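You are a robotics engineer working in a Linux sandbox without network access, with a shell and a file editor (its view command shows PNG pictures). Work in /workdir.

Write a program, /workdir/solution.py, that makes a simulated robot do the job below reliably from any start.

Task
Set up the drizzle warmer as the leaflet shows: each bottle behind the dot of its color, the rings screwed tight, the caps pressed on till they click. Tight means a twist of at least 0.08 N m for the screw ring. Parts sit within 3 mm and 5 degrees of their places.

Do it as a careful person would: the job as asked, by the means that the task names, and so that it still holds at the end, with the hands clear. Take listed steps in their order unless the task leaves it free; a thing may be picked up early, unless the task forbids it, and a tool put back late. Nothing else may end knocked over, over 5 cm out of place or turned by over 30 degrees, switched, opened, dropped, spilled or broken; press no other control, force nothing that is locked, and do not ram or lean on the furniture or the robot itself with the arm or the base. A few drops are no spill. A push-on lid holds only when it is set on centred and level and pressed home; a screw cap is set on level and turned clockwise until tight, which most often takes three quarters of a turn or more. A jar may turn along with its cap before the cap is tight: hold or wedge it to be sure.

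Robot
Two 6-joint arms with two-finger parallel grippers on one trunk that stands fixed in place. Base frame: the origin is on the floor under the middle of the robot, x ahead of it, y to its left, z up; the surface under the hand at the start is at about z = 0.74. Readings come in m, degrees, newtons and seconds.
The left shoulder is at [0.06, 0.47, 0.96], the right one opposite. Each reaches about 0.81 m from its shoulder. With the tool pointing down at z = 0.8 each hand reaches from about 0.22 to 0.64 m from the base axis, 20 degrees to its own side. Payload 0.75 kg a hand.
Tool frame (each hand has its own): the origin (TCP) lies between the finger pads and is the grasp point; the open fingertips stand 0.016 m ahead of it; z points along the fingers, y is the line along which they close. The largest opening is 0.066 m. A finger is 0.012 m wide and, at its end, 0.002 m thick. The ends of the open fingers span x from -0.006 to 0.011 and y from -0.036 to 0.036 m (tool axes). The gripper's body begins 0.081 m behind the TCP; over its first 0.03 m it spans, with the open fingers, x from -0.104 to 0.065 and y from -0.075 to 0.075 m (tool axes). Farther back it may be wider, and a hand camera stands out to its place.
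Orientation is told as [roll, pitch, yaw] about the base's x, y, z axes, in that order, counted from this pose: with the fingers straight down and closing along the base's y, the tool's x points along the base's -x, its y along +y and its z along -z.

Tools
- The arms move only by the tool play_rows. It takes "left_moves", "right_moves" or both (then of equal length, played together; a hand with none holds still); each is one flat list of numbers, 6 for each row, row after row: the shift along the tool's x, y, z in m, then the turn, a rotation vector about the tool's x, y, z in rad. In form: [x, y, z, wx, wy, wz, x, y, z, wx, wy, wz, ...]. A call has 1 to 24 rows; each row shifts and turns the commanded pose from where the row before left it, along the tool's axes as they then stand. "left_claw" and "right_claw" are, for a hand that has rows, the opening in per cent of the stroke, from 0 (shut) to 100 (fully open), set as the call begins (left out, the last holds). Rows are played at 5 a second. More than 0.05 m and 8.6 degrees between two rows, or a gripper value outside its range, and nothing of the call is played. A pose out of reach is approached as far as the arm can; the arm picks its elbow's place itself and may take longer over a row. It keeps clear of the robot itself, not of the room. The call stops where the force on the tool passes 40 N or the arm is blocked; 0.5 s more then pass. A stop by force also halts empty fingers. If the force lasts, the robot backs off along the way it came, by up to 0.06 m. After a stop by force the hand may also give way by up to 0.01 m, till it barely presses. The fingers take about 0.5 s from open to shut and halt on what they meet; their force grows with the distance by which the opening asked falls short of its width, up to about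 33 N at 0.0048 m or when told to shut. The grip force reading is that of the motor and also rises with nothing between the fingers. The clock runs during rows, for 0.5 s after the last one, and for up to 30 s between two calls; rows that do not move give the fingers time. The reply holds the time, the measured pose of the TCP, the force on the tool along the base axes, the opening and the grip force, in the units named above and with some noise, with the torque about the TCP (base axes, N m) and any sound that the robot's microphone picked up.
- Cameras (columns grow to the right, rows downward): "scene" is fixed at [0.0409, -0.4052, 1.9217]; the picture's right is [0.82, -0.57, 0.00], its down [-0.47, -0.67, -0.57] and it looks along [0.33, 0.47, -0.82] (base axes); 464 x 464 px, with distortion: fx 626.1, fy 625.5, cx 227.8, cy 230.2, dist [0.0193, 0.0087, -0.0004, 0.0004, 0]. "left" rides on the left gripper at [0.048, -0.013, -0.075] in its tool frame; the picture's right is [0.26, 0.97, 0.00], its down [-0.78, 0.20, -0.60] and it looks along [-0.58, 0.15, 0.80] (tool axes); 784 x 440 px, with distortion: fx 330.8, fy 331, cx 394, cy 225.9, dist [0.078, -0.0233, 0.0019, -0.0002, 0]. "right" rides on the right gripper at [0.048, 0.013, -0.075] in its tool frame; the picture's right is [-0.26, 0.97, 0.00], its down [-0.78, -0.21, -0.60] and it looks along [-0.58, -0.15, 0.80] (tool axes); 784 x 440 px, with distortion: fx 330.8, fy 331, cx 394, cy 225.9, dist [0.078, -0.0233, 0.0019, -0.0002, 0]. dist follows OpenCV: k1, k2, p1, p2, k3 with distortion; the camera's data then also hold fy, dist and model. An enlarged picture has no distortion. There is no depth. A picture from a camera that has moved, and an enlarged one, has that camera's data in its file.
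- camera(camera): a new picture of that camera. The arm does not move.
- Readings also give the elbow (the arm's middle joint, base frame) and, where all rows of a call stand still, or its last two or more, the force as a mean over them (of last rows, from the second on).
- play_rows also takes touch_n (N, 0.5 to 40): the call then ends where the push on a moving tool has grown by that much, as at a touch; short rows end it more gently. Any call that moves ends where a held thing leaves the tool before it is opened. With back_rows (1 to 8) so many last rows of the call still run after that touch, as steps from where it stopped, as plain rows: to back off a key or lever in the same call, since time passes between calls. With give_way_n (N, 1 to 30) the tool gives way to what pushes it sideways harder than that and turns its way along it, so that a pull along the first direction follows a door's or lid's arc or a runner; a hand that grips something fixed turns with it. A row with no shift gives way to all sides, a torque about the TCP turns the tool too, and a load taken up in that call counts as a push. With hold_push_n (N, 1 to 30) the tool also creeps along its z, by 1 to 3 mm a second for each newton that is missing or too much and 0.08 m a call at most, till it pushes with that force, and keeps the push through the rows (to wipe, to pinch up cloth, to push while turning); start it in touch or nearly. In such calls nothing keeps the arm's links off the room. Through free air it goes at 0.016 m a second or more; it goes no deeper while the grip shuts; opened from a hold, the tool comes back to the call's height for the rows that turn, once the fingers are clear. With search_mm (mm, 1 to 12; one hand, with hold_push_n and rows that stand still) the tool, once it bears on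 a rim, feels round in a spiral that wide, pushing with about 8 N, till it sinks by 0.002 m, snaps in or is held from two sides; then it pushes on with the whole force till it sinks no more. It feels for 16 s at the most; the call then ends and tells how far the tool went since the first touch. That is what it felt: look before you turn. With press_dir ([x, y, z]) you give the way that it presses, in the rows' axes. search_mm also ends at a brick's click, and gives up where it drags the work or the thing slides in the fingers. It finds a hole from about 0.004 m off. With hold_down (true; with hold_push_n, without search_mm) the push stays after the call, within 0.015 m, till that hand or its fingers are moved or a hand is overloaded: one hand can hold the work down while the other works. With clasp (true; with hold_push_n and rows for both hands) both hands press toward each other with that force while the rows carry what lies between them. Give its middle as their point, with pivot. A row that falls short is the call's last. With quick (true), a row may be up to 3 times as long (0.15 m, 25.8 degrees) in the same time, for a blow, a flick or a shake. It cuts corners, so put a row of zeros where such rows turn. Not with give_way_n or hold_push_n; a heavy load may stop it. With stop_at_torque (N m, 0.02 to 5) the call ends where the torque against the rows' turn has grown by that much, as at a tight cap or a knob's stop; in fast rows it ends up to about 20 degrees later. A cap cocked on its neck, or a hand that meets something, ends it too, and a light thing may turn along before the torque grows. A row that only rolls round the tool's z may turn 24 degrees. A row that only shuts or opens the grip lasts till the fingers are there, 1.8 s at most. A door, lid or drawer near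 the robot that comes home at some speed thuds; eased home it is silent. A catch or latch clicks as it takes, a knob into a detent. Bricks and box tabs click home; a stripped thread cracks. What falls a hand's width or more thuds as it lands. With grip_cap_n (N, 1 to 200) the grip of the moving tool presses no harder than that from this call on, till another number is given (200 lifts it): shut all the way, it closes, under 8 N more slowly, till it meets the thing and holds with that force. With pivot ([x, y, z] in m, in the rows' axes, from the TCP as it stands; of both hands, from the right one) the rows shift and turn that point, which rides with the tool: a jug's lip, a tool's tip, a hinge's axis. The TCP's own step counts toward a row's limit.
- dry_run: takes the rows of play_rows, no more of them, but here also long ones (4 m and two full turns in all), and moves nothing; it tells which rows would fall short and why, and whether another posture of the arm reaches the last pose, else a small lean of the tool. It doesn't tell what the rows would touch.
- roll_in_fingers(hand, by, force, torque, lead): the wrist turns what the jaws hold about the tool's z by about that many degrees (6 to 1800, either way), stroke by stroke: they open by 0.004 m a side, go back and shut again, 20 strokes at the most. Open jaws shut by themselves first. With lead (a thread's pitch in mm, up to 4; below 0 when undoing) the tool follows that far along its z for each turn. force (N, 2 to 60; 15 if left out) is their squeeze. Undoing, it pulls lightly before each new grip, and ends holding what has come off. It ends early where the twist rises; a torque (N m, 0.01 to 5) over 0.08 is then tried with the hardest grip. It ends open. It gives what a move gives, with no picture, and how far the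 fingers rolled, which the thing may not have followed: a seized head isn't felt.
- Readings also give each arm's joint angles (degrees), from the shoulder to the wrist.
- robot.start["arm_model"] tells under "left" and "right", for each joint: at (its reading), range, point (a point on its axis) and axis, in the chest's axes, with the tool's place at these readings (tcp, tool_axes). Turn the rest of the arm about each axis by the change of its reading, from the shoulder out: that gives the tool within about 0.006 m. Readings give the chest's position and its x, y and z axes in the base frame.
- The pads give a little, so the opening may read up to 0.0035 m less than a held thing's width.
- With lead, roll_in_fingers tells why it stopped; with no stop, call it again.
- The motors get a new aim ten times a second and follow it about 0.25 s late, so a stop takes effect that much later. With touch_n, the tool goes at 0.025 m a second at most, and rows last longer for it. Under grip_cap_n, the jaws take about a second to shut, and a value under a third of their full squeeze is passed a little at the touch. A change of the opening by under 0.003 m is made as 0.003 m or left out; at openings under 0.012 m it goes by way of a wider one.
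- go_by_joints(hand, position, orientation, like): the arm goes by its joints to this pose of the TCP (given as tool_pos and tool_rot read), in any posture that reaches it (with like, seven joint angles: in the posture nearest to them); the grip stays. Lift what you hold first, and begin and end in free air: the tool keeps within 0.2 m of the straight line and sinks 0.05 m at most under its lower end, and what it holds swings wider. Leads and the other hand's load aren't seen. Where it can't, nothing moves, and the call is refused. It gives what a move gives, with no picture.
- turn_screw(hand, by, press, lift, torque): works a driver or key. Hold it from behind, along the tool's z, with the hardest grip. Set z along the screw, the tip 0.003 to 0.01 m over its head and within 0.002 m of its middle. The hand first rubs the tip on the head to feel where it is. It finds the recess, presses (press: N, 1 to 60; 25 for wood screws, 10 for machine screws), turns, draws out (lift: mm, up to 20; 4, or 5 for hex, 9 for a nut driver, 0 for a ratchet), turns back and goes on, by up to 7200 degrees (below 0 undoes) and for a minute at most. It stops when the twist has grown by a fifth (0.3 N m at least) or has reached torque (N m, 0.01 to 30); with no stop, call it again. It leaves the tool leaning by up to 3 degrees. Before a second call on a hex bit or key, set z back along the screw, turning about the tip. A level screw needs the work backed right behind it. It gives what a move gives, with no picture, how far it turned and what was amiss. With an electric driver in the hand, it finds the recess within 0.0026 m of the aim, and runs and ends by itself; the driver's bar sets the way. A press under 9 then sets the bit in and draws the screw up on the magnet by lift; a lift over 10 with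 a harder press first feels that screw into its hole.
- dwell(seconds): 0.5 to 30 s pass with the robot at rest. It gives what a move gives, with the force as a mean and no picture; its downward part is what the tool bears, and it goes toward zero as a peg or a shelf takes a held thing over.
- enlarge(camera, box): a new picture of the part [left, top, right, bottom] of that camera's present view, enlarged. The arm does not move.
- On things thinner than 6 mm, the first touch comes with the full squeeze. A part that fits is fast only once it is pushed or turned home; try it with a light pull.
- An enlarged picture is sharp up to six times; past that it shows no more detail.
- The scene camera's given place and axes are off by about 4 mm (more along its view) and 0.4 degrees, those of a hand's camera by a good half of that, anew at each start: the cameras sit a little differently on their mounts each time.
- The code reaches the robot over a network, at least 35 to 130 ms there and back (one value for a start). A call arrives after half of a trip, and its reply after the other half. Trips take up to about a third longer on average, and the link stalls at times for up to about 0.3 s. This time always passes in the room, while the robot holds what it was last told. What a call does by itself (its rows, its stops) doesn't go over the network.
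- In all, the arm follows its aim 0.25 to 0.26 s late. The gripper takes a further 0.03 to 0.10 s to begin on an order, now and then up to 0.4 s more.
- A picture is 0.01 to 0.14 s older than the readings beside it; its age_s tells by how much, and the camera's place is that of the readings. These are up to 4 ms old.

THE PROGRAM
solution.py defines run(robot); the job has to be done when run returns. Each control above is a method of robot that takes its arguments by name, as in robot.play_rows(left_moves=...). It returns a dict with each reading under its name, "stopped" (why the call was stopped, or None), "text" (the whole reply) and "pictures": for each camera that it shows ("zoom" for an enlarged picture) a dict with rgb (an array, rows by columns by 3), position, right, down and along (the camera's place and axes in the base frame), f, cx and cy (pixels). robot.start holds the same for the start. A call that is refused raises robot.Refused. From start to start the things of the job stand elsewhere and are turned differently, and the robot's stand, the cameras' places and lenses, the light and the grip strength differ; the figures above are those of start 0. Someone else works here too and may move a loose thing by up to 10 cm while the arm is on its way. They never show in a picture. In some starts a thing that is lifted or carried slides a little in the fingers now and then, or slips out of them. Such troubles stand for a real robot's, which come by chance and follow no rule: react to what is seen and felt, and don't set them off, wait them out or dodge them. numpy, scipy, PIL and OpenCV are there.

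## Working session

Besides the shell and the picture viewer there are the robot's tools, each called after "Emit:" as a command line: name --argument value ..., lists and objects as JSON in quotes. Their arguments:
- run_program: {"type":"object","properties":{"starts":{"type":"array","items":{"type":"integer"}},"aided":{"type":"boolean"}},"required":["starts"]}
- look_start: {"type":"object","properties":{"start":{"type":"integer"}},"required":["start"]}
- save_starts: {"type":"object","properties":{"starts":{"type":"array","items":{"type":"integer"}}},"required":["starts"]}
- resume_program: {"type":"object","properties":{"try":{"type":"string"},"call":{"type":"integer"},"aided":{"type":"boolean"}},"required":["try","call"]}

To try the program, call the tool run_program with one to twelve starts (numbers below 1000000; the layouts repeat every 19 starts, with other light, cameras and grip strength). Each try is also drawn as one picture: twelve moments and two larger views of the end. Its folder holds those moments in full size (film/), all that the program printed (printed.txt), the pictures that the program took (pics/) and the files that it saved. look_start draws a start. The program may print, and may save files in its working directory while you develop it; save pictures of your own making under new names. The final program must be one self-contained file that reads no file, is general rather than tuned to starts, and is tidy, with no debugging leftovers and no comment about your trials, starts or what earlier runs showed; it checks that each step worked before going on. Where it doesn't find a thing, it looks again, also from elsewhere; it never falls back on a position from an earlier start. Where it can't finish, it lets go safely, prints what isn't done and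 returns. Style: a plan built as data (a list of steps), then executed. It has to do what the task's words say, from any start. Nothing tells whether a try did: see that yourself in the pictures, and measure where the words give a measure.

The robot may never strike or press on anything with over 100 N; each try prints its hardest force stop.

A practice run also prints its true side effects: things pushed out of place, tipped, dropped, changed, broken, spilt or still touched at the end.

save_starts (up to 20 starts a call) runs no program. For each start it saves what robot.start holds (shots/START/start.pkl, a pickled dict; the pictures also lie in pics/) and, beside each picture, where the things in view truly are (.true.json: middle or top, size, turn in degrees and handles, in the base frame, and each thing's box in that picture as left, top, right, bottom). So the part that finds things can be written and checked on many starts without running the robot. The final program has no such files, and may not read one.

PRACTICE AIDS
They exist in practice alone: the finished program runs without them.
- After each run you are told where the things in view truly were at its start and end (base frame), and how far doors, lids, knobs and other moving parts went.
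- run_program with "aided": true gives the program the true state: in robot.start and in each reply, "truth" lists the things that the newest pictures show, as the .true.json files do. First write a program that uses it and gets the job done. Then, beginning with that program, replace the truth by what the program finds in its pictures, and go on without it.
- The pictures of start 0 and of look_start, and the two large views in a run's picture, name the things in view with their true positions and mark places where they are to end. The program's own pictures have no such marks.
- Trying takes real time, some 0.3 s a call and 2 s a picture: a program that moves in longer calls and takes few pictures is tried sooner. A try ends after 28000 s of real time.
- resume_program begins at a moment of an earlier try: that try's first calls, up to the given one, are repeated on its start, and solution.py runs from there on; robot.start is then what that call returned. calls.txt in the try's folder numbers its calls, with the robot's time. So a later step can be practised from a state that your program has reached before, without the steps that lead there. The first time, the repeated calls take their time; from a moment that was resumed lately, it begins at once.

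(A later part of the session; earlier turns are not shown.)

```bash
cd /workdir && cat src/60_world.py && cat src/90_run.py && cat exp/t_l2.py exp/t_th.py exp/x_r.py
```

```text
# ---------------------------------------------------------------------------------------------
# The work place: what is where, and moving about in it
# ---------------------------------------------------------------------------------------------

# Tool poses (x, y, z; yaw, tilt, lean in degrees) that show the whole table and exercise all joints.
SURVEY = {
    "left": [(0.26, 0.12, 1.08, -90, -20, 20), (0.30, 0.26, 1.00, -30, -20, 0), (0.26, 0.26, 1.04, 0, -10, -10),
             (0.30, 0.44, 1.00, -10, -10, -20), (0.44, 0.34, 1.04, 10, -20, 0), (0.48, 0.08, 1.08, 70, -10, -20),
             (0.48, 0.32, 1.04, 90, -20, -20), (0.50, 0.46, 1.04, 100, -10, 10), (0.32, 0.54, 1.00, 10, -10, 10),
             (0.56, 0.57, 1.08, -90, -20, 0), (0.60, 0.38, 1.05, -120, -20, 0), (0.56, 0.20, 1.08, -150, -20, 20),
             (0.48, 0.18, 1.08, -150, -20, 0), (0.26, 0.57, 1.00, -90, -10, 0)],
    "right": [(0.54, -0.30, 1.06, 110, 10, 0), (0.48, -0.24, 1.04, 140, -10, 10), (0.48, -0.12, 1.04, 160, -20, 0),
              (0.38, -0.22, 1.08, 100, -10, -10), (0.26, -0.20, 1.00, 80, 0, 0), (0.36, -0.08, 1.00, 40, 0, -15),
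              (0.26, 0.02, 1.00, 0, -10, 10), (0.44, -0.06, 1.08, -50, -20, 20)]}
PARKING = np.array([0.22, 0, 0.1])
CLUTTER_HEIGHT = 48
WALL_GAP = 0.03
LEDGES = (WARMER_TOP, COVER_SEAT + COVER.height)


def colour_at(views, point, radius):
    """Median log colour of a level disc, relative to the table's tint."""
    disc = point + lattice(*[(-0.6, -0.2, 0.2, 0.6)] * 2, [0]) * radius / MM
    colours = [np.median(view.colours_at(disc), axis=0) - view.arm.table_tint for view in best_views(views, point, 4)]
    return np.median(colours, axis=0) if colours else np.zeros(3)


class World:
    def __init__(self, robot):
        self.arms = [Arm(robot, side) for side in SURVEY]
        self.things, self.wall = [], np.inf
        self.clutter, self.table = np.zeros(AREA.shape, np.uint16), np.ones(AREA.shape, bool)

    def all(self, name):
        return [thing for thing in self.things if thing.kind.name == name]

    def under(self, thing):
        """The parts of the bottle on which a thing sits, if it does."""
        return [other for other in self.things if other.placed and not other.kind.shape.long
                and norm((other.middle - thing.middle)[:2]) < 15 * MM]

    def terrain(self, without=(), arm=None, more=()):
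        """What is in the way; for an arm, that includes the other one unless it is parked."""
        heights = self.clutter.copy()
        for other in self.arms:
            if arm not in (None, other) and not other.parked:
                points, pads = arm_points(other, other.here[None], other.opening)
                for point, pad, row, column in zip(points[0], pads + 0.025, *AREA.cells(points[0])):
                    cv2.circle(heights, (int(column), int(row)), int(pad / AREA.cell), 1000, -1)
        held = [other.load.thing for other in self.arms if other.load]
        return Terrain(heights, [thing for thing in (*self.things, *more) if thing not in (*without, *held)], self.wall)

    # -- moving about

    def way(self, arm, goal):
        """Tool poses that lead up, across and down to a goal, no higher than need be."""
        terrain, start = self.terrain(arm=arm), arm.here
        for detour, height in itertools.product((0, 0.12, 0.2), np.arange(min(start[2, 3], goal[2, 3]), 1.15, 0.02)):
            up, over = (shifted(pose, Z * max(height - pose[2, 3], 0)) for pose in (start, goal))
            aside = [shifted(pose, -Y * max(pose[1, 3] + detour - self.wall, 0)) for pose in (up, over)]
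            stops = [arm.within_reach(pose) for pose in (up, *aside, over)]
            postures = np.array([arm.readings_for(pose) for pose in stops])
            sweep = np.vstack([np.linspace(a, b, int(abs(b - a).max() / (4 * DEG)) + (4 if norm(b - a) else 1))
                               for a, b in zip(postures, postures[1:])])
            if terrain.passable(arm, np.array([arm.tool_pose(q, arm.errors) for q in sweep])):
                return stops
        raise Setback(f"the {arm.side} arm finds no free way")

    def travel(self, arm, goal):
        for other in self.arms:
            if other is not arm and not other.load:
                self.park(other)
        self.carry_on(arm, goal)

    def stand_offs(self, arm, pose, offset, sight, hiders):
        """Tool poses that hold the part beside a pose, clear of everything; the best views of `sight` come first."""
        tool, terrain, load, options = shifted(arm.load.tool_for(pose), offset), self.terrain(), arm.load, []
        for step in lattice((-20, 20, 55), (-70, -35, 0, 35, 70), [0]) @ turn(Z * yaw_of(tool)).T:
            goals = (arm.within_reach(shifted(tool, step + Z * more)) for more in np.arange(0, 0.2, 0.015))
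            goal = next((goal for goal in goals if terrain.passable(arm, goal[None])), None)
            if goal is not None:
                seen = Outline(*sight.solid, arm.view_from(goal), [*hiders, (load.thing.kind.shape, goal @ load.hold)])
                worth = (1 / (np.linalg.norm((seen.points - pose[:3, 3])[:, :2], axis=1) + 5 * MM)).sum()
                options.append((8 * norm((goal - tool)[:3, 3]) - np.log(worth + 1), goal))
        return [goal for _, goal in sorted(options, key=lambda option: option[0])]

    def carry_on(self, arm, goal):
        goal = arm.within_reach(goal)
        up, *across = self.way(arm, goal)
        arm.parked = False
        if up[2, 3] > arm.here[2, 3] + 4 * MM:
            arm.move(up)
        for last, stop in zip([up] + across, across):
            if norm(difference(stop, last)) > 1e-6 and not arm.go(arm.readings_for(stop)):
                raise Setback(f"the {arm.side} arm was stopped on its way: {arm.reply['stopped']}")
        if goal[2, 3] < across[-1][2, 3] - 4 * MM:
            arm.move(goal)

    def park(self, arm):
        if not arm.parked:
            if arm.here[2, 3] < 1.0:
                arm.move(arm.within_reach(shifted(arm.here, Z * (1.0 - arm.here[2, 3]))))
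            parking = hand_pose(arm.shoulder + PARKING, 0)
            if arm.here[1, 3] > self.wall - 0.15:
                arm.go(arm.readings_for(arm.within_reach(shifted(arm.here, Y * (self.wall - 0.15 - arm.here[1, 3])))))
            arm.go(arm.readings_for(parking))
            arm.parked = True

    # -- taking stock

    def photograph(self):
        views = []
        for arm in self.arms[::-1]:
            self.park(arm)
        for arm in self.arms:
            arm.grip(STROKE)
            arm.parked = False
            for x, y, z, yaw, tilt, lean in SURVEY[arm.side]:
                arm.jump(arm.joints(frame((x, y, z), turn(Z * yaw * DEG) @ turn(X * lean * DEG) @ turn(-Y * tilt * DEG) @ DOWN)))
                views.append(arm.look())
            self.park(arm)
        return views

    def take_stock(self, views):
        """Calibrates the arms on the views and finds the kit in them."""
        for arm in self.arms:
            arm.finger_sights = []
            arm.sight_fingers([view for view in views if view.arm is arm][:8])
        for gate, slack in ((8 * DEG, 20), (0.5 * DEG, 2)):
            points, sightings = feature_tracks(views, gate)
            adjust_bundle(self.arms, views, points, sightings, slack=slack)
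        for arm in self.arms:
            arm.table_tint = table_tint([view for view in views if view.arm is arm])
        self.things = []
        self.find_kinds(Search(views, AREA), ("warmer", "cover", "liner", "stand", "bottle", "ring"))
        marked = [thing for thing in self.things if len(thing.kind.marks) and thing.support > thing.kind.sure]
        marks, mark_sightings = landmark_tracks(marked, views)
        everything, heights = np.vstack([points, marks]), [TABLE + m[2] for thing in marked for m in thing.kind.marks]
        misses = adjust_bundle(self.arms, views, everything,
                               np.vstack([sightings, mark_sightings + [0, len(points), 0, 0, 0]]), heights, slack=3)
        for thing in self.things:
            thing.pose[2, 3] = TABLE
            thing.pose = Fit(thing.kind.shape, thing.pose, best_views(views, thing.middle, 6), on_table(thing, 3)).pose
        firm = np.bincount(sightings[:, 1].astype(int), misses[:len(sightings)] > 1.5) == 0
        self.map_clutter(views, everything[:len(points)][firm])
        self.find_kinds(self.search(views, AREA), ("cap", "thermometer", "nozzle"))

    def find_kinds(self, search, names):
        for kind in (KINDS[name] for name in names):
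            self.things += search.find(kind, self.things, kind.count, kind.rests[:2 if kind.name == "cap" else 1])

    def search(self, views, grid):
        """A search that keeps to the table and leaves out the bulky things which are no part of the kit."""
        search, cells = Search(views, grid), AREA.cells(grid.floor)
        search.rule_out(grid.grown((self.clutter[cells] > 0) | ~self.table[cells], 2 * MM))
        return search

    def map_clutter(self, views, points):
        """Finds the table's edges and the bulky things that stand on it; tall ones are taken as slopes."""
        bare, seen = bare_map(views, AREA, self.things)
        clear = AREA.grown(AREA.grown((bare > 0.8) & (seen > 0.1), -15 * MM), 15 * MM)
        rows, columns = (np.nonzero(clear.mean(axis) > 0.12)[0] for axis in (1, 0))
        self.table = np.zeros(AREA.shape, bool)
        self.table[:rows.max(), columns.min():] = True
        self.wall = AREA.floor[rows.max(), 0, 1] + WALL_GAP
        foreign = ndimage.binary_fill_holes((bare < 0.3) & (seen > 0.1) & AREA.grown(self.table, -8 * MM))
        blobs, count = ndimage.label(AREA.grown(AREA.grown(foreign, -19 * MM), 21 * MM))
        self.clutter = (ndimage.binary_fill_holes(blobs) * CLUTTER_HEIGHT).astype(np.uint16)
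        high = points[points[:, 2] > TABLE + 0.025]
        for label in range(1, count + 1):
            own = high[blobs[AREA.cells(high)] == label]
            if len(own) > 15 and np.percentile(own[:, 2], 80) > TABLE + CLUTTER_HEIGHT * MM:
                weights = np.ones(len(own))
                for _ in range(8):
                    plane = np.linalg.lstsq(np.c_[own[:, :2], np.ones(len(own))] * weights[:, None], own[:, 2] * weights)[0]
                    weights = 1 / np.hypot(own[:, :2] @ plane[:2] + plane[2] - own[:, 2], 5 * MM)
                cells = AREA.grown(blobs == label, 6 * MM)
                self.clutter[cells] = np.clip((AREA.floor[cells][:, :2] @ plane[:2] + plane[2] - TABLE) / MM + 12, 12, 290)

    def match_colours(self, views):
        """Gives every bottle the slot behind the dot that is most like the dot on its top."""
        bottles, warmer = self.all("bottle"), self.all("warmer")[0]
        dots = np.array([colour_at(views, apply(warmer.pose, np.array([x, DOT_Y, 50]) * MM), DOT_RADIUS * MM) for x in SLOT_X])
        tops = np.array([colour_at(views, apply(bottle.pose, Z * BOTTLE.height), 4 * MM) for bottle in bottles])
        gaps = np.linalg.norm((tops - tops.mean(0))[:, None] - (dots - dots.mean(0)), axis=2)
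        for bottle, slot in zip(bottles, min(itertools.permutations(range(4)), key=lambda p: gaps[range(4), p].sum())):
            bottle.slot = slot

    # -- looking closer

    def examine(self, point, radius, count=3, arms=None):
        """Views of the surroundings of a point, from directions as different as can be reached."""
        best = None
        for arm in arms or [arm for arm in self.arms if not arm.load]:
            terrain = self.terrain(arm=arm if arms else None)
            turns = np.array([hand_pose(np.zeros(3), yaw * DEG, tilt * DEG)
                              for yaw in range(0, 360, 15) for tilt in (-18, -3, 12, 27)] * 3)
            spans = np.repeat([0.14 + radius, 0.2 + radius, 0.28 + radius], len(turns) // 3)
            cameras = turns @ arm.mount
            rays = cameras[:, :3, 2]
            poses = turns.copy()
            poses[:, :3, 3] = point - rays * spans[:, None] - cameras[:, :3, 3]
            costs = strain(arm, poses) + 12 * spans + 4 * np.maximum(0.7 + rays[:, 2], 0)
            fine = np.isfinite(costs)
            if fine.any():
                sight = point - rays[fine, None] * np.linspace(0.045, 0.2, 20)[:, None]
                costs[fine] += np.where(terrain.room(arm, poses[fine], STROKE) > 13 * MM, 0, np.inf)
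                costs[fine] += 4 * (terrain.gaps(sight).min(1) < 5 * MM)
            chosen, total = [], 0.0
            for _ in range(count):
                apart = np.arccos(np.clip((rays @ rays[chosen].T).max(1, initial=0), -1, 1))
                worth = 6 * np.minimum(apart, 1) - costs
                chosen.append(worth.argmax())
                total += worth.max()
            if np.isfinite(total) and (best is None or total > best[0]):
                best = (total, arm, sorted(poses[chosen], key=lambda pose: arm.joints(pose)[5]))
        if best is None:
            raise Setback("no camera can be brought near enough")
        _, arm, poses = best
        views = []
        for pose in poses:
            self.travel(arm, pose)
            if arm.opening < STROKE - 3 * MM:
                arm.grip(STROKE)
            views.append(arm.look(point, radius))
        return views

    def sightings(self, thing, views, grid, count):
        """Where a thing may be, the likeliest first: on the table or, after a fall, on or against the warmer."""
        kind, others, middle = thing.kind, self.others(thing), grid.floor.mean((0, 1))
        found = self.search(views, grid).find(kind, others, count)
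        if kind.holds and not (found and found[0].support > kind.sure):
            poses = slanted_poses(kind.shape, views, middle) if kind.shape.long else []
            strays = []
            for stray in (Thing(kind, pose) for pose in [*poses, thing.seat] if pose is not None):
                fit = Fit(kind.shape, stray.pose, views, anyhow(stray, 1.5), solids_round(stray, others))
                strays.append(Thing(kind, fit.pose, fit.support - 0.05))
            if not kind.shape.long:
                search = Search(views, grid)
                search.rule_out(~grid.under(self.all("warmer")[0], kind.shape.radius))
                strays += search.find(kind, [other for other in others if not other.kind.shape.long], 1,
                                      [shifted(rest, Z * ledge) for rest in kind.rests for ledge in LEDGES])
            found += sorted(strays, key=lambda stray: -stray.support)[:1]
        return sorted((guess for guess in found if guess.support > SEEN * kind.sure), key=lambda guess: -guess.support)

    def inspect(self, thing, point):
        """Looks for a thing close round a point; notes its pose and returns True if it is there."""
        shape = thing.kind.shape
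        radius = max(shape.radius, shape.height / 2) + 18 * MM
        for _ in range(3):
            grid = Grid(point - radius, point + radius, AREA.cell if radius > 0.05 else 0.7 * MM)
            found = self.sightings(thing, self.examine(point, radius, 4), grid, 1)
            if not found or found[0].support < SEEN * thing.kind.sure + 0.05:
                break
            point, last = found[0].middle, point
            if norm(point - last) < 0.5 * radius:
                self.relocate(thing, found[0].pose)
                thing.support = 1.0
                return True
        return False

    def others(self, thing):
        return [other for other in self.things if other is not thing and not other.lost
                and not (other.placed and thing.kind.name == "warmer")]

    def relocate(self, thing, pose):
        """Notes a thing's new pose; what is set up in the warmer goes along with it."""
        if thing.kind.name == "warmer":
            for other in self.things:
                if other.placed:
                    other.pose = pose @ inverse(thing.pose) @ other.pose
        thing.pose, thing.lost = pose, False

    def find_again(self, thing):
        """Looks for a thing where it was, then round about, then all over the table."""
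        last, shape = thing.middle, thing.kind.shape
        thing.lost = True
        ground = Terrain(self.clutter, self.others(thing), self.wall).layers[(*AREA.cells(last), 0)] * MM
        last[2] = min(last[2], TABLE + ground + shape.height / 2)
        if self.inspect(thing, last):
            return
        reach = 0.12 + max(shape.radius, shape.height / 2)
        for wide in (False, True):
            if wide:
                guesses = self.search(self.photograph(), AREA).find(thing.kind, self.others(thing), 3)
            else:
                views = self.examine(np.r_[last[:2], TABLE], 0.13, 5)
                guesses = self.sightings(thing, views, Grid(last - reach, last + reach, AREA.cell), 3)
            if any(guess.support > SEEN * thing.kind.sure and self.inspect(thing, guess.middle) for guess in guesses):
                return
        raise Setback(f"a {thing.kind.name} is nowhere to be seen")

    def find_lost(self):
        for thing in self.things:
            if thing.lost:
                self.find_again(thing)

    def free_spots(self, thing, terrain, count):
        """Places to which a thing at the origin may be shifted with room round it; those within easy reach first."""
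        outline = Grid((-0.15, -0.15), (0.15, 0.15), AREA.cell).under(thing, 18 * MM).astype(np.float32)
        free = (self.table & (terrain.layers[..., 0] == 0)).astype(np.float32)
        room = cv2.filter2D(free, -1, outline, borderType=cv2.BORDER_CONSTANT) > outline.sum() - 0.5
        spots = AREA.floor[room][::7]
        middle = np.c_[np.full(len(spots), 0.34), np.clip(spots[:, 1], -0.02, 0.06)]
        chosen = []
        spots = spots[np.argsort(np.linalg.norm((spots[:, :2] - middle) * [1, 0.6], axis=1))]
        while len(spots) and len(chosen) < count:
            chosen.append(spots[0])
            spots = spots[np.linalg.norm(spots - spots[0], axis=1) > 0.06]
        return chosen

    def stations(self, thing):
        """Choices for every place and way in which a thing may be set down in between."""
        kind, terrain = thing.kind, self.terrain([thing])
        standing = [rest for rest in kind.rests if rest[2, 2] > 0.9]
        lying = [rest for rest in kind.rests if abs(rest[2, 2]) < 0.9 and thing.pose[2, 2] < 0.9]
        yaws = np.arange(0, 2 * np.pi, 15 * DEG)
        rests = [flat(0, 0, 0, yaw) @ rest for some, turns in ((standing, yaws[:12 if kind.shape.long else 1]), (lying, yaws[::2]))
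                 for rest in some for yaw in turns]
        return [Choices(self.arms, kind, shifted(rest, spot), terrain, 0.04) for rest in rests
                for spot in self.free_spots(Thing(kind, rest), terrain, 5 if kind.shape.long else 16)]

    def best_move(self, things, seat, rise, bearers=()):
        """The cheapest first move that brings one of some like things toward a seat."""
        kind = things[0].kind
        finish = Choices(self.arms, kind, seat, self.terrain([*things, *bearers]), rise)
        starts = [Choices(self.arms, kind, thing.pose, self.terrain([thing, *self.under(thing)]), 0.05, 24 * DEG)
                  for thing in things]
        moves = [route(self.arms, thing, start, finish) for thing, start in zip(things, starts)]
        least = 3 * finish.cost.min() + HOP_COST
        if min(move.cost for move in moves) > least:
            easiest = int(np.argmin([start.cost.min() + 3 * lean_of(thing.pose) for thing, start in zip(things, starts)]))
            moves.append(route(self.arms, things[easiest], starts[easiest], finish, self.stations(things[easiest])))
        return min(moves, key=lambda move: move.cost)

    def clearing_move(self, thing, later):
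        """The move that brings a thing to the front, if the things `later` would get in the way of it."""
        now = Choices(self.arms, thing.kind, thing.pose, self.terrain([thing]), 0.05)
        then = Choices(self.arms, thing.kind, thing.pose, self.terrain([thing, *self.all("bottle")], more=later), 0.05)
        if then.cost.min() > now.cost.min() + HOP_COST / 2:
            stations = self.stations(thing)
            return route(self.arms, thing, now, min(stations, key=lambda s: s.cost[0].min()), stations, False)


# ---------------------------------------------------------------------------------------------
# The plan, in the leaflet's order
# ---------------------------------------------------------------------------------------------

Step = collections.namedtuple("Step", "title action arguments", defaults=[()])
SLOTS = range(len(SLOT_X))
PLAN = [
    Step("look over the table", Job.survey),
    Step("parts behind the warmer to the front", Job.clear_parts, ("cover",)),
    Step("liner into the well", Job.put_liner),
    Step("cover onto the liner", Job.put_cover),
    Step("parts behind the bottles to the front", Job.clear_parts, ("bottle", "ring", "cap")),
    *[Step(f"bottle behind dot {slot + 1}", Job.put_bottle, (slot,)) for slot in SLOTS],
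    *[Step(f"nozzle onto bottle {slot + 1}", Job.put_nozzle, (slot,)) for slot in SLOTS],
    *[Step(f"ring screwed tight on bottle {slot + 1}", Job.put_ring, (slot,)) for slot in SLOTS],
    *[Step(f"cap pressed onto bottle {slot + 1}", Job.put_cap, (slot,)) for slot in SLOTS],
    Step("thermometer into its hole", Job.put_thermometer),
]
ATTEMPTS = 6


def attempt(job, step):
    """Tries a step once; after any mishap the hands are freed for whatever comes next."""
    try:
        step.action(job, *step.arguments)
        return True
    except Exception as mishap:
        print(f"{step.title}: {mishap}")
    for anywhere in (False, False, True, True):
        try:
            free_hands(job.world, anywhere)
            break
        except Exception as mishap:
            print(f"freeing the hands: {mishap}")
    return False


def work_off(job, plan):
    """Like steps may wait for each other, but the next sort waits for them all. Returns what is undone."""
    undone = list(plan)
    for _, steps in itertools.groupby(plan, key=lambda step: step.action):
        steps = list(steps)
        for step in steps * ATTEMPTS:
            if step in undone and attempt(job, step):
                undone.remove(step)
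        if any(step in undone for step in steps):
            break
    return undone


def run(robot):
    job = Job(robot)
    undone = work_off(job, PLAN)
    for arm in job.world.arms:
        job.world.park(arm)
    print("Not done: " + "; ".join(step.title for step in undone) if undone else "The warmer is set up.")
exec(open('/workdir/exp/t_state.py').read())
import glob,re
def show(folder,name,step,n=9):
    call=int(re.search(r'== %d .* call (\d+)'%step,open('/workdir/runs/%s/log.txt'%folder).read())[1])
    job=offline(folder,call);w=job.world;t=w.all(name)[0];kind=t.kind
    seat=raised(job.one('warmer').pose,LINER_SEAT+12*MM if name=='liner' else COVER_SEAT)
    fin=Choices(w.arms,kind,seat,w.terrain([t,*w.all('warmer' if name=='liner' else 'liner')]),.04)
    st=Choices(w.arms,kind,t.pose,w.terrain([t]),.05)
    rows=[]
    for a,arm in enumerate(w.arms):
        for f,fam in enumerate(kind.families):
            h=kind.holds[fin.hold[a,f]]
            if h.grip.makeshift or not np.isfinite(fin.cost[a,f]): continue
            p=h.pitch;c=(p/(22*DEG))**2+(abs(p)/(38*DEG))**6
            tool=seat@h.tool;q=(arm.joints(tool)-arm.errors[:6])/DEG
            rows.append((st.cost[a,f]+fin.cost[a,f]+h.cost+c,arm.side,'h%.0f w%.0f pitch %.0f lean %.0f'%(h.grip.height/MM,h.grip.width/MM,p/DEG,np.arcsin(h.tool[2,1])/DEG),'start %.1f fin %.1f hold %.1f pitch %.1f'%(st.cost[a,f],fin.cost[a,f],h.cost,c),q[1:3],strain(arm,tool[None])))
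    print(folder,name)
    for r in sorted(rows,key=lambda r:r[0])[:n]: print('  %.1f'%r[0],*r[1:])
for f in sys.argv[1:]:
    show(f,'liner',2);show(f,'cover',3,4)
exec(open('/workdir/exp/t_state.py').read())
np.set_printoptions(precision=3)
def show(folder,call,name,ai,roll=5):
    job=offline(folder,call);w=job.world
    p=job.loose(name)[0];p.lost=False
    print('wall',w.wall,'foot',p.pose[:3,3],'top',apply(p.pose,Z*p.kind.shape.height))
    T=w.terrain([p])
    c=Choices(w.arms,p.kind,p.pose,T,.05);print(c.cost.min(1))
    tools=p.pose@p.kind.tools
    level=(-tools[:,2,2]>np.cos(STEEPEST+8*DEG))&(abs(tools[:,2,1])<np.sin(roll*DEG))
    a=w.arms[ai]
    for k in np.nonzero(level)[0]:
        h=p.kind.holds[k];t=tools[k:k+1];s=strain(a,t)[0];r=T.room(a,t,h.grip.opening)[0]/MM
        if r>-4: print('*'*h.grip.makeshift,round(h.facing/DEG),round(h.pitch/DEG),'tilt %.0f roll %.0f strain %.1f %.1f room %.1f'%(np.arccos(-t[0,2,2])/DEG,np.arcsin(t[0,2,1])/DEG,s,strain(a,np.array([shifted(t[0],Z*.05)]))[0],r),(a.joints(t)[0]/DEG).round() if r>0 and h.grip.makeshift else '')
show('059_start34',2032,'cap',1)
show('059_start36',1704,'thermometer',0,31)
print(JOINT_LOW/DEG,JOINT_HIGH/DEG)
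D.more=200
_tip=tip_in
D.verbose=False
def tip_in(arm,rim,*a):
    D.verbose=rim
    try: _tip(arm,rim,*a)
    finally: D.verbose=False
def _v(r,a,reply):
    if D.verbose is not False and a.load:
        rim=D.verbose;p=a.here@a.load.hold
        print('      %d'%D.robot.n,'q',a.q/DEG,'aim-q',(a.joints(a.aim)-a.q)/DEG,'at',(p-rim)[:3,3]@rim[:3,:3]/MM,difference(p,rim)[3:]@rim[:3,:3]/DEG,'F',_force(a),[l for l in _note(a) if l][:2])
_wrap(Arm,'read',_v)
resumed('059_start21',524,lambda job: job.put_liner())
```

```bash
cd /workdir && ./build.sh && cat exp/t_state.py && cat src/20_kin.py && python exp/t_l2.py 059_start21 && python exp/t_th.py | head -50
```

```text
"""offline job from a saved state"""
import sys,os,types,pickle
os.chdir('/workdir/tmp')
src=''.join(open(f).read() for f in sorted(__import__('glob').glob('/workdir/src/[0-9]*.py')))
exec(src);exec(open('/workdir/exp/x_dbg.py').read());print=builtins.print
def offline(folder,call):
    robot=types.SimpleNamespace(start={},n=0)
    return restore(robot,'/workdir/runs/%s/state_%d.pkl'%(folder,call),int(folder.split('start')[1]))
# ---------------------------------------------------------------------------------------------
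# Arm kinematics
# ---------------------------------------------------------------------------------------------

UPPER_ARM = np.array([0.05955, 0.0, 0.3])
FOREARM = 0.3
HAND = 0.1997
FULL_SPAN = 0.6
JOINT_LOW = np.array([-170, -95, 28, -165, 8, -170]) * DEG
JOINT_HIGH = np.array([170, 69, 170, 165, 122, 170]) * DEG
LUMPED_MASSES = (1.0, 0.8, 0.9)


class Linkage:
    """Joints: azimuth, shoulder, elbow, forearm roll, wrist pitch, tool spin."""

    def __init__(self, shoulder):
        self.shoulder = np.asarray(shoulder, float)

    def chain(self, q):
        """Tool pose, and the axis and a point of every joint."""
        base = turn(Z * q[0])
        elbow = self.shoulder + base @ turn(Y * q[1]) @ UPPER_ARM
        forearm = base @ turn(Y * (q[1] + q[2]))
        wrist = elbow + forearm[:, 2] * FOREARM
        rolled = forearm @ turn(Z * q[3])
        tool = rolled @ turn(Y * q[4]) @ turn(Z * q[5])
        axes = np.array([Z, base[:, 1], base[:, 1], forearm[:, 2], rolled[:, 1], tool[:, 2]])
        points = np.array([self.shoulder, self.shoulder, elbow, wrist, wrist, wrist])
        return frame(wrist + tool[:, 2] * HAND, tool), axes, points

    def pose(self, q):
        return self.chain(q)[0]

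    def jacobian(self, q):
        tool, axes, points = self.chain(q)
        return np.vstack([np.cross(axes, tool[:3, 3] - points).T, axes.T])

    def gravity(self, q):
        """Rough torque of the arm's own weight on every joint."""
        tool, axes, points = self.chain(q)
        places = (points[2], points[3], points[3] + tool[:3, 2] * HAND / 2)
        torque = np.zeros(6)
        for mass, place, joints in zip(LUMPED_MASSES, places, (2, 3, 6)):
            torque[:joints] -= 9.8 * mass * np.cross(axes, place - points)[:joints, 2]
        return torque

    def wrist(self, pose):
        return pose[..., :3, 3] - HAND * pose[..., :3, 2]

    def elbow(self, q):
        return self.shoulder + Rotation.from_euler("ZY", q[..., :2]).apply(UPPER_ARM)

    def joints(self, pose):
        """Elbow-up postures for tool poses; the arm is stretched toward one out of reach."""
        x, y, z = (self.wrist(pose) - self.shoulder).T
        upper, bend = norm(UPPER_ARM), np.arctan2(UPPER_ARM[0], UPPER_ARM[2])
        span = np.clip(np.sqrt(x * x + y * y + z * z), 0.02, upper + FOREARM - 1e-6)
        azimuth = np.arctan2(y, x)
        shoulder = (np.arctan2(np.hypot(x, y), z) - bend
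                    - np.arccos((upper ** 2 + span ** 2 - FOREARM ** 2) / (2 * upper * span)))
        elbow = np.arccos((span ** 2 - upper ** 2 - FOREARM ** 2) / (2 * upper * FOREARM)) + bend
        forearm = Rotation.from_euler("ZY", np.stack([azimuth, shoulder + elbow], -1))
        wrist = forearm.inv().as_matrix() @ pose[..., :3, :3]
        return np.stack([azimuth, shoulder, elbow, np.arctan2(wrist[..., 1, 2], wrist[..., 0, 2]),
                         np.arccos(np.clip(wrist[..., 2, 2], -1, 1)),
                         np.arctan2(wrist[..., 2, 1], -wrist[..., 2, 0])], -1)

    def within_reach(self, pose):
        """The pose, drawn in toward the shoulder if it is too far out."""
        reach = self.wrist(pose) - self.shoulder
        excess = norm(reach[:2]) - np.sqrt(max(FULL_SPAN ** 2 - reach[2] ** 2, 0))
        return shifted(pose, -unit(reach * [1, 1, 0]) * max(excess, 0))


059_start21 liner
  6.8 left h27 w52 pitch 7 lean 14 start 0.4 fin 1.2 hold 5.0 pitch 0.1 [ 57.5  45.7] [ 1.0]
  7.0 left h27 w52 pitch -7 lean -14 start 0.6 fin 1.3 hold 5.0 pitch 0.1 [ 57.0  46.8] [ 1.1]
  7.1 left h27 w52 pitch 0 lean 14 start 0.3 fin 1.8 hold 5.0 pitch 0.0 [ 60.0  40.6] [ 1.5]
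  7.3 left h27 w52 pitch 0 lean -14 start 0.4 fin 1.8 hold 5.0 pitch 0.0 [ 59.1  42.4] [ 1.6]
  7.6 left h27 w52 pitch 15 lean 14 start 0.9 fin 1.2 hold 5.0 pitch 0.5 [ 56.2  48.9] [ 0.9]
  7.6 left h27 w52 pitch -15 lean -14 start 0.9 fin 1.3 hold 5.0 pitch 0.5 [ 56.1  49.7] [ 0.9]
  8.7 left h27 w52 pitch -22 lean -14 start 1.2 fin 1.4 hold 5.0 pitch 1.1 [ 56.2  51.1] [ 0.9]
  8.8 left h27 w52 pitch 7 lean -14 start 0.5 fin 3.2 hold 5.0 pitch 0.1 [ 62.6  35.5] [ 2.7]
  9.0 left h27 w52 pitch 22 lean 14 start 1.4 fin 1.5 hold 5.0 pitch 1.1 [ 56.1  50.8] [ 0.9]
059_start21 cover
  3.6 left h5 w18 pitch 15 lean 0 start 0.6 fin 0.5 hold 2.0 pitch 0.5 [ 52.9  53.6] [ 0.3]
  4.8 left h5 w18 pitch 7 lean 0 start 0.2 fin 2.5 hold 2.0 pitch 0.1 [ 61.5  35.9] [ 1.9]
  4.9 left h5 w18 pitch 22 lean 0 start 1.2 fin 0.6 hold 2.0 pitch 1.1 [ 47.5  65.7] [ 0.1]
  5.1 left h5 w18 pitch -15 lean 0 start 0.2 fin 2.4 hold 2.0 pitch 0.5 [ 51.0  57.7] [ 2.1]
wall 0.6475000000000001 foot [ 0.637 -0.193  0.747] top [ 0.647 -0.209  0.747]
[   inf  1.803]
 0 45 tilt 45 roll 0 strain inf inf room -2.6 
 0 52 tilt 38 roll 0 strain inf inf room -0.6 
 0 60 tilt 30 roll 0 strain inf inf room -0.6 
 0 68 tilt 23 roll 0 strain inf inf room 3.8 
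 0 75 tilt 15 roll 0 strain inf inf room 4.0 
 0 82 tilt 8 roll 0 strain inf inf room 8.5 
 0 90 tilt 0 roll 0 strain inf inf room 10.0 
 0 98 tilt 8 roll 0 strain inf inf room 15.1 
 0 105 tilt 15 roll 0 strain inf inf room 20.4 
 0 112 tilt 23 roll 0 strain inf inf room 22.5 
 0 120 tilt 30 roll 0 strain inf inf room 29.2 
 0 128 tilt 38 roll 0 strain inf inf room 22.8 
 0 135 tilt 45 roll 0 strain inf inf room 16.0 
 0 142 tilt 52 roll 0 strain inf inf room 8.9 
 0 150 tilt 60 roll 0 strain inf inf room 1.1 
 180 -135 tilt 45 roll 0 strain inf inf room -2.6 
 180 -128 tilt 38 roll 0 strain inf inf room 9.4 
 180 -120 tilt 30 roll 0 strain inf inf room 21.2 
 180 -112 tilt 23 roll 0 strain inf inf room 28.5 
 180 -105 tilt 15 roll 0 strain inf inf room 22.5 
 180 -98 tilt 8 roll 0 strain inf inf room 18.5 
 180 -90 tilt 0 roll 0 strain inf inf room 15.0 
 180 -82 tilt 8 roll 0 strain inf inf room 12.1 
 180 -75 tilt 15 roll 0 strain inf inf room 7.2 
 180 -68 tilt 23 roll 0 strain inf inf room 6.2 
 180 -60 tilt 30 roll 0 strain inf inf room 1.1 
 180 -52 tilt 38 roll 0 strain inf inf room -0.6 
 180 -45 tilt 45 roll 0 strain inf inf room -0.6 
 180 -38 tilt 52 roll 0 strain inf inf room -0.6 
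 180 -30 tilt 60 roll 0 strain inf inf room -0.6 
* 45 0 tilt 45 roll -0 strain inf inf room -2.6 
* 52 0 tilt 38 roll -0 strain inf inf room 7.7 [ 26.000  82.000  11.000  -4.000 124.000  -6.000]
* 60 0 tilt 30 roll -0 strain inf inf room 11.8 [ 26.000  81.000  11.000  -3.000 117.000  -6.000]
* 68 0 tilt 23 roll -0 strain inf inf room 28.5 [ 26.000  80.000  11.000  -2.000 111.000  -6.000]
* 75 0 tilt 15 roll -0 strain inf inf room 25.3 [ 25.000  79.000  11.000  -2.000 104.000  -6.000]
* 82 0 tilt 8 roll -0 strain inf inf room 22.5 [25.000 79.000 11.000 -1.000 97.000 -6.000]
* 90 0 tilt 0 roll 0 strain inf inf room 17.6 [25.000 79.000 11.000  0.000 90.000 -6.000]
* 98 0 tilt 8 roll -0 strain inf inf room 15.0 [25.000 79.000 11.000  1.000 82.000 -7.000]
* 105 0 tilt 15 roll -0 strain 2.5 2.1 room 10.6 [24.000 66.000 37.000  2.000 62.000 -8.000]
* 112 0 tilt 23 roll -0 strain 0.8 0.4 room 6.2 [24.000 59.000 54.000  4.000 45.000 -9.000]
* 120 0 tilt 30 roll -0 strain 0.4 0.1 room 1.1 [ 24.000  55.000  65.000   7.000  30.000 -13.000]
* 128 0 tilt 38 roll -0 strain 1.1 0.5 room 0.0 
* 135 0 tilt 45 roll -0 strain inf 1.9 room 0.0 
* 142 0 tilt 52 roll -0 strain 4.0 inf room -0.6 
* 150 0 tilt 60 roll -0 strain 6.3 5.0 room -0.6 
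* 210 0 tilt 60 roll 0 strain inf inf room 1.1 [ 26.000  86.000  11.000  -7.000 143.000 172.000]
* 218 0 tilt 52 roll 0 strain inf inf room 8.0 [ 26.000  84.000  11.000  -6.000 137.000 173.000]
* 225 0 tilt 45 roll 0 strain inf inf room 16.0 [ 26.000  83.000  11.000  -5.000 130.000 173.000]
```

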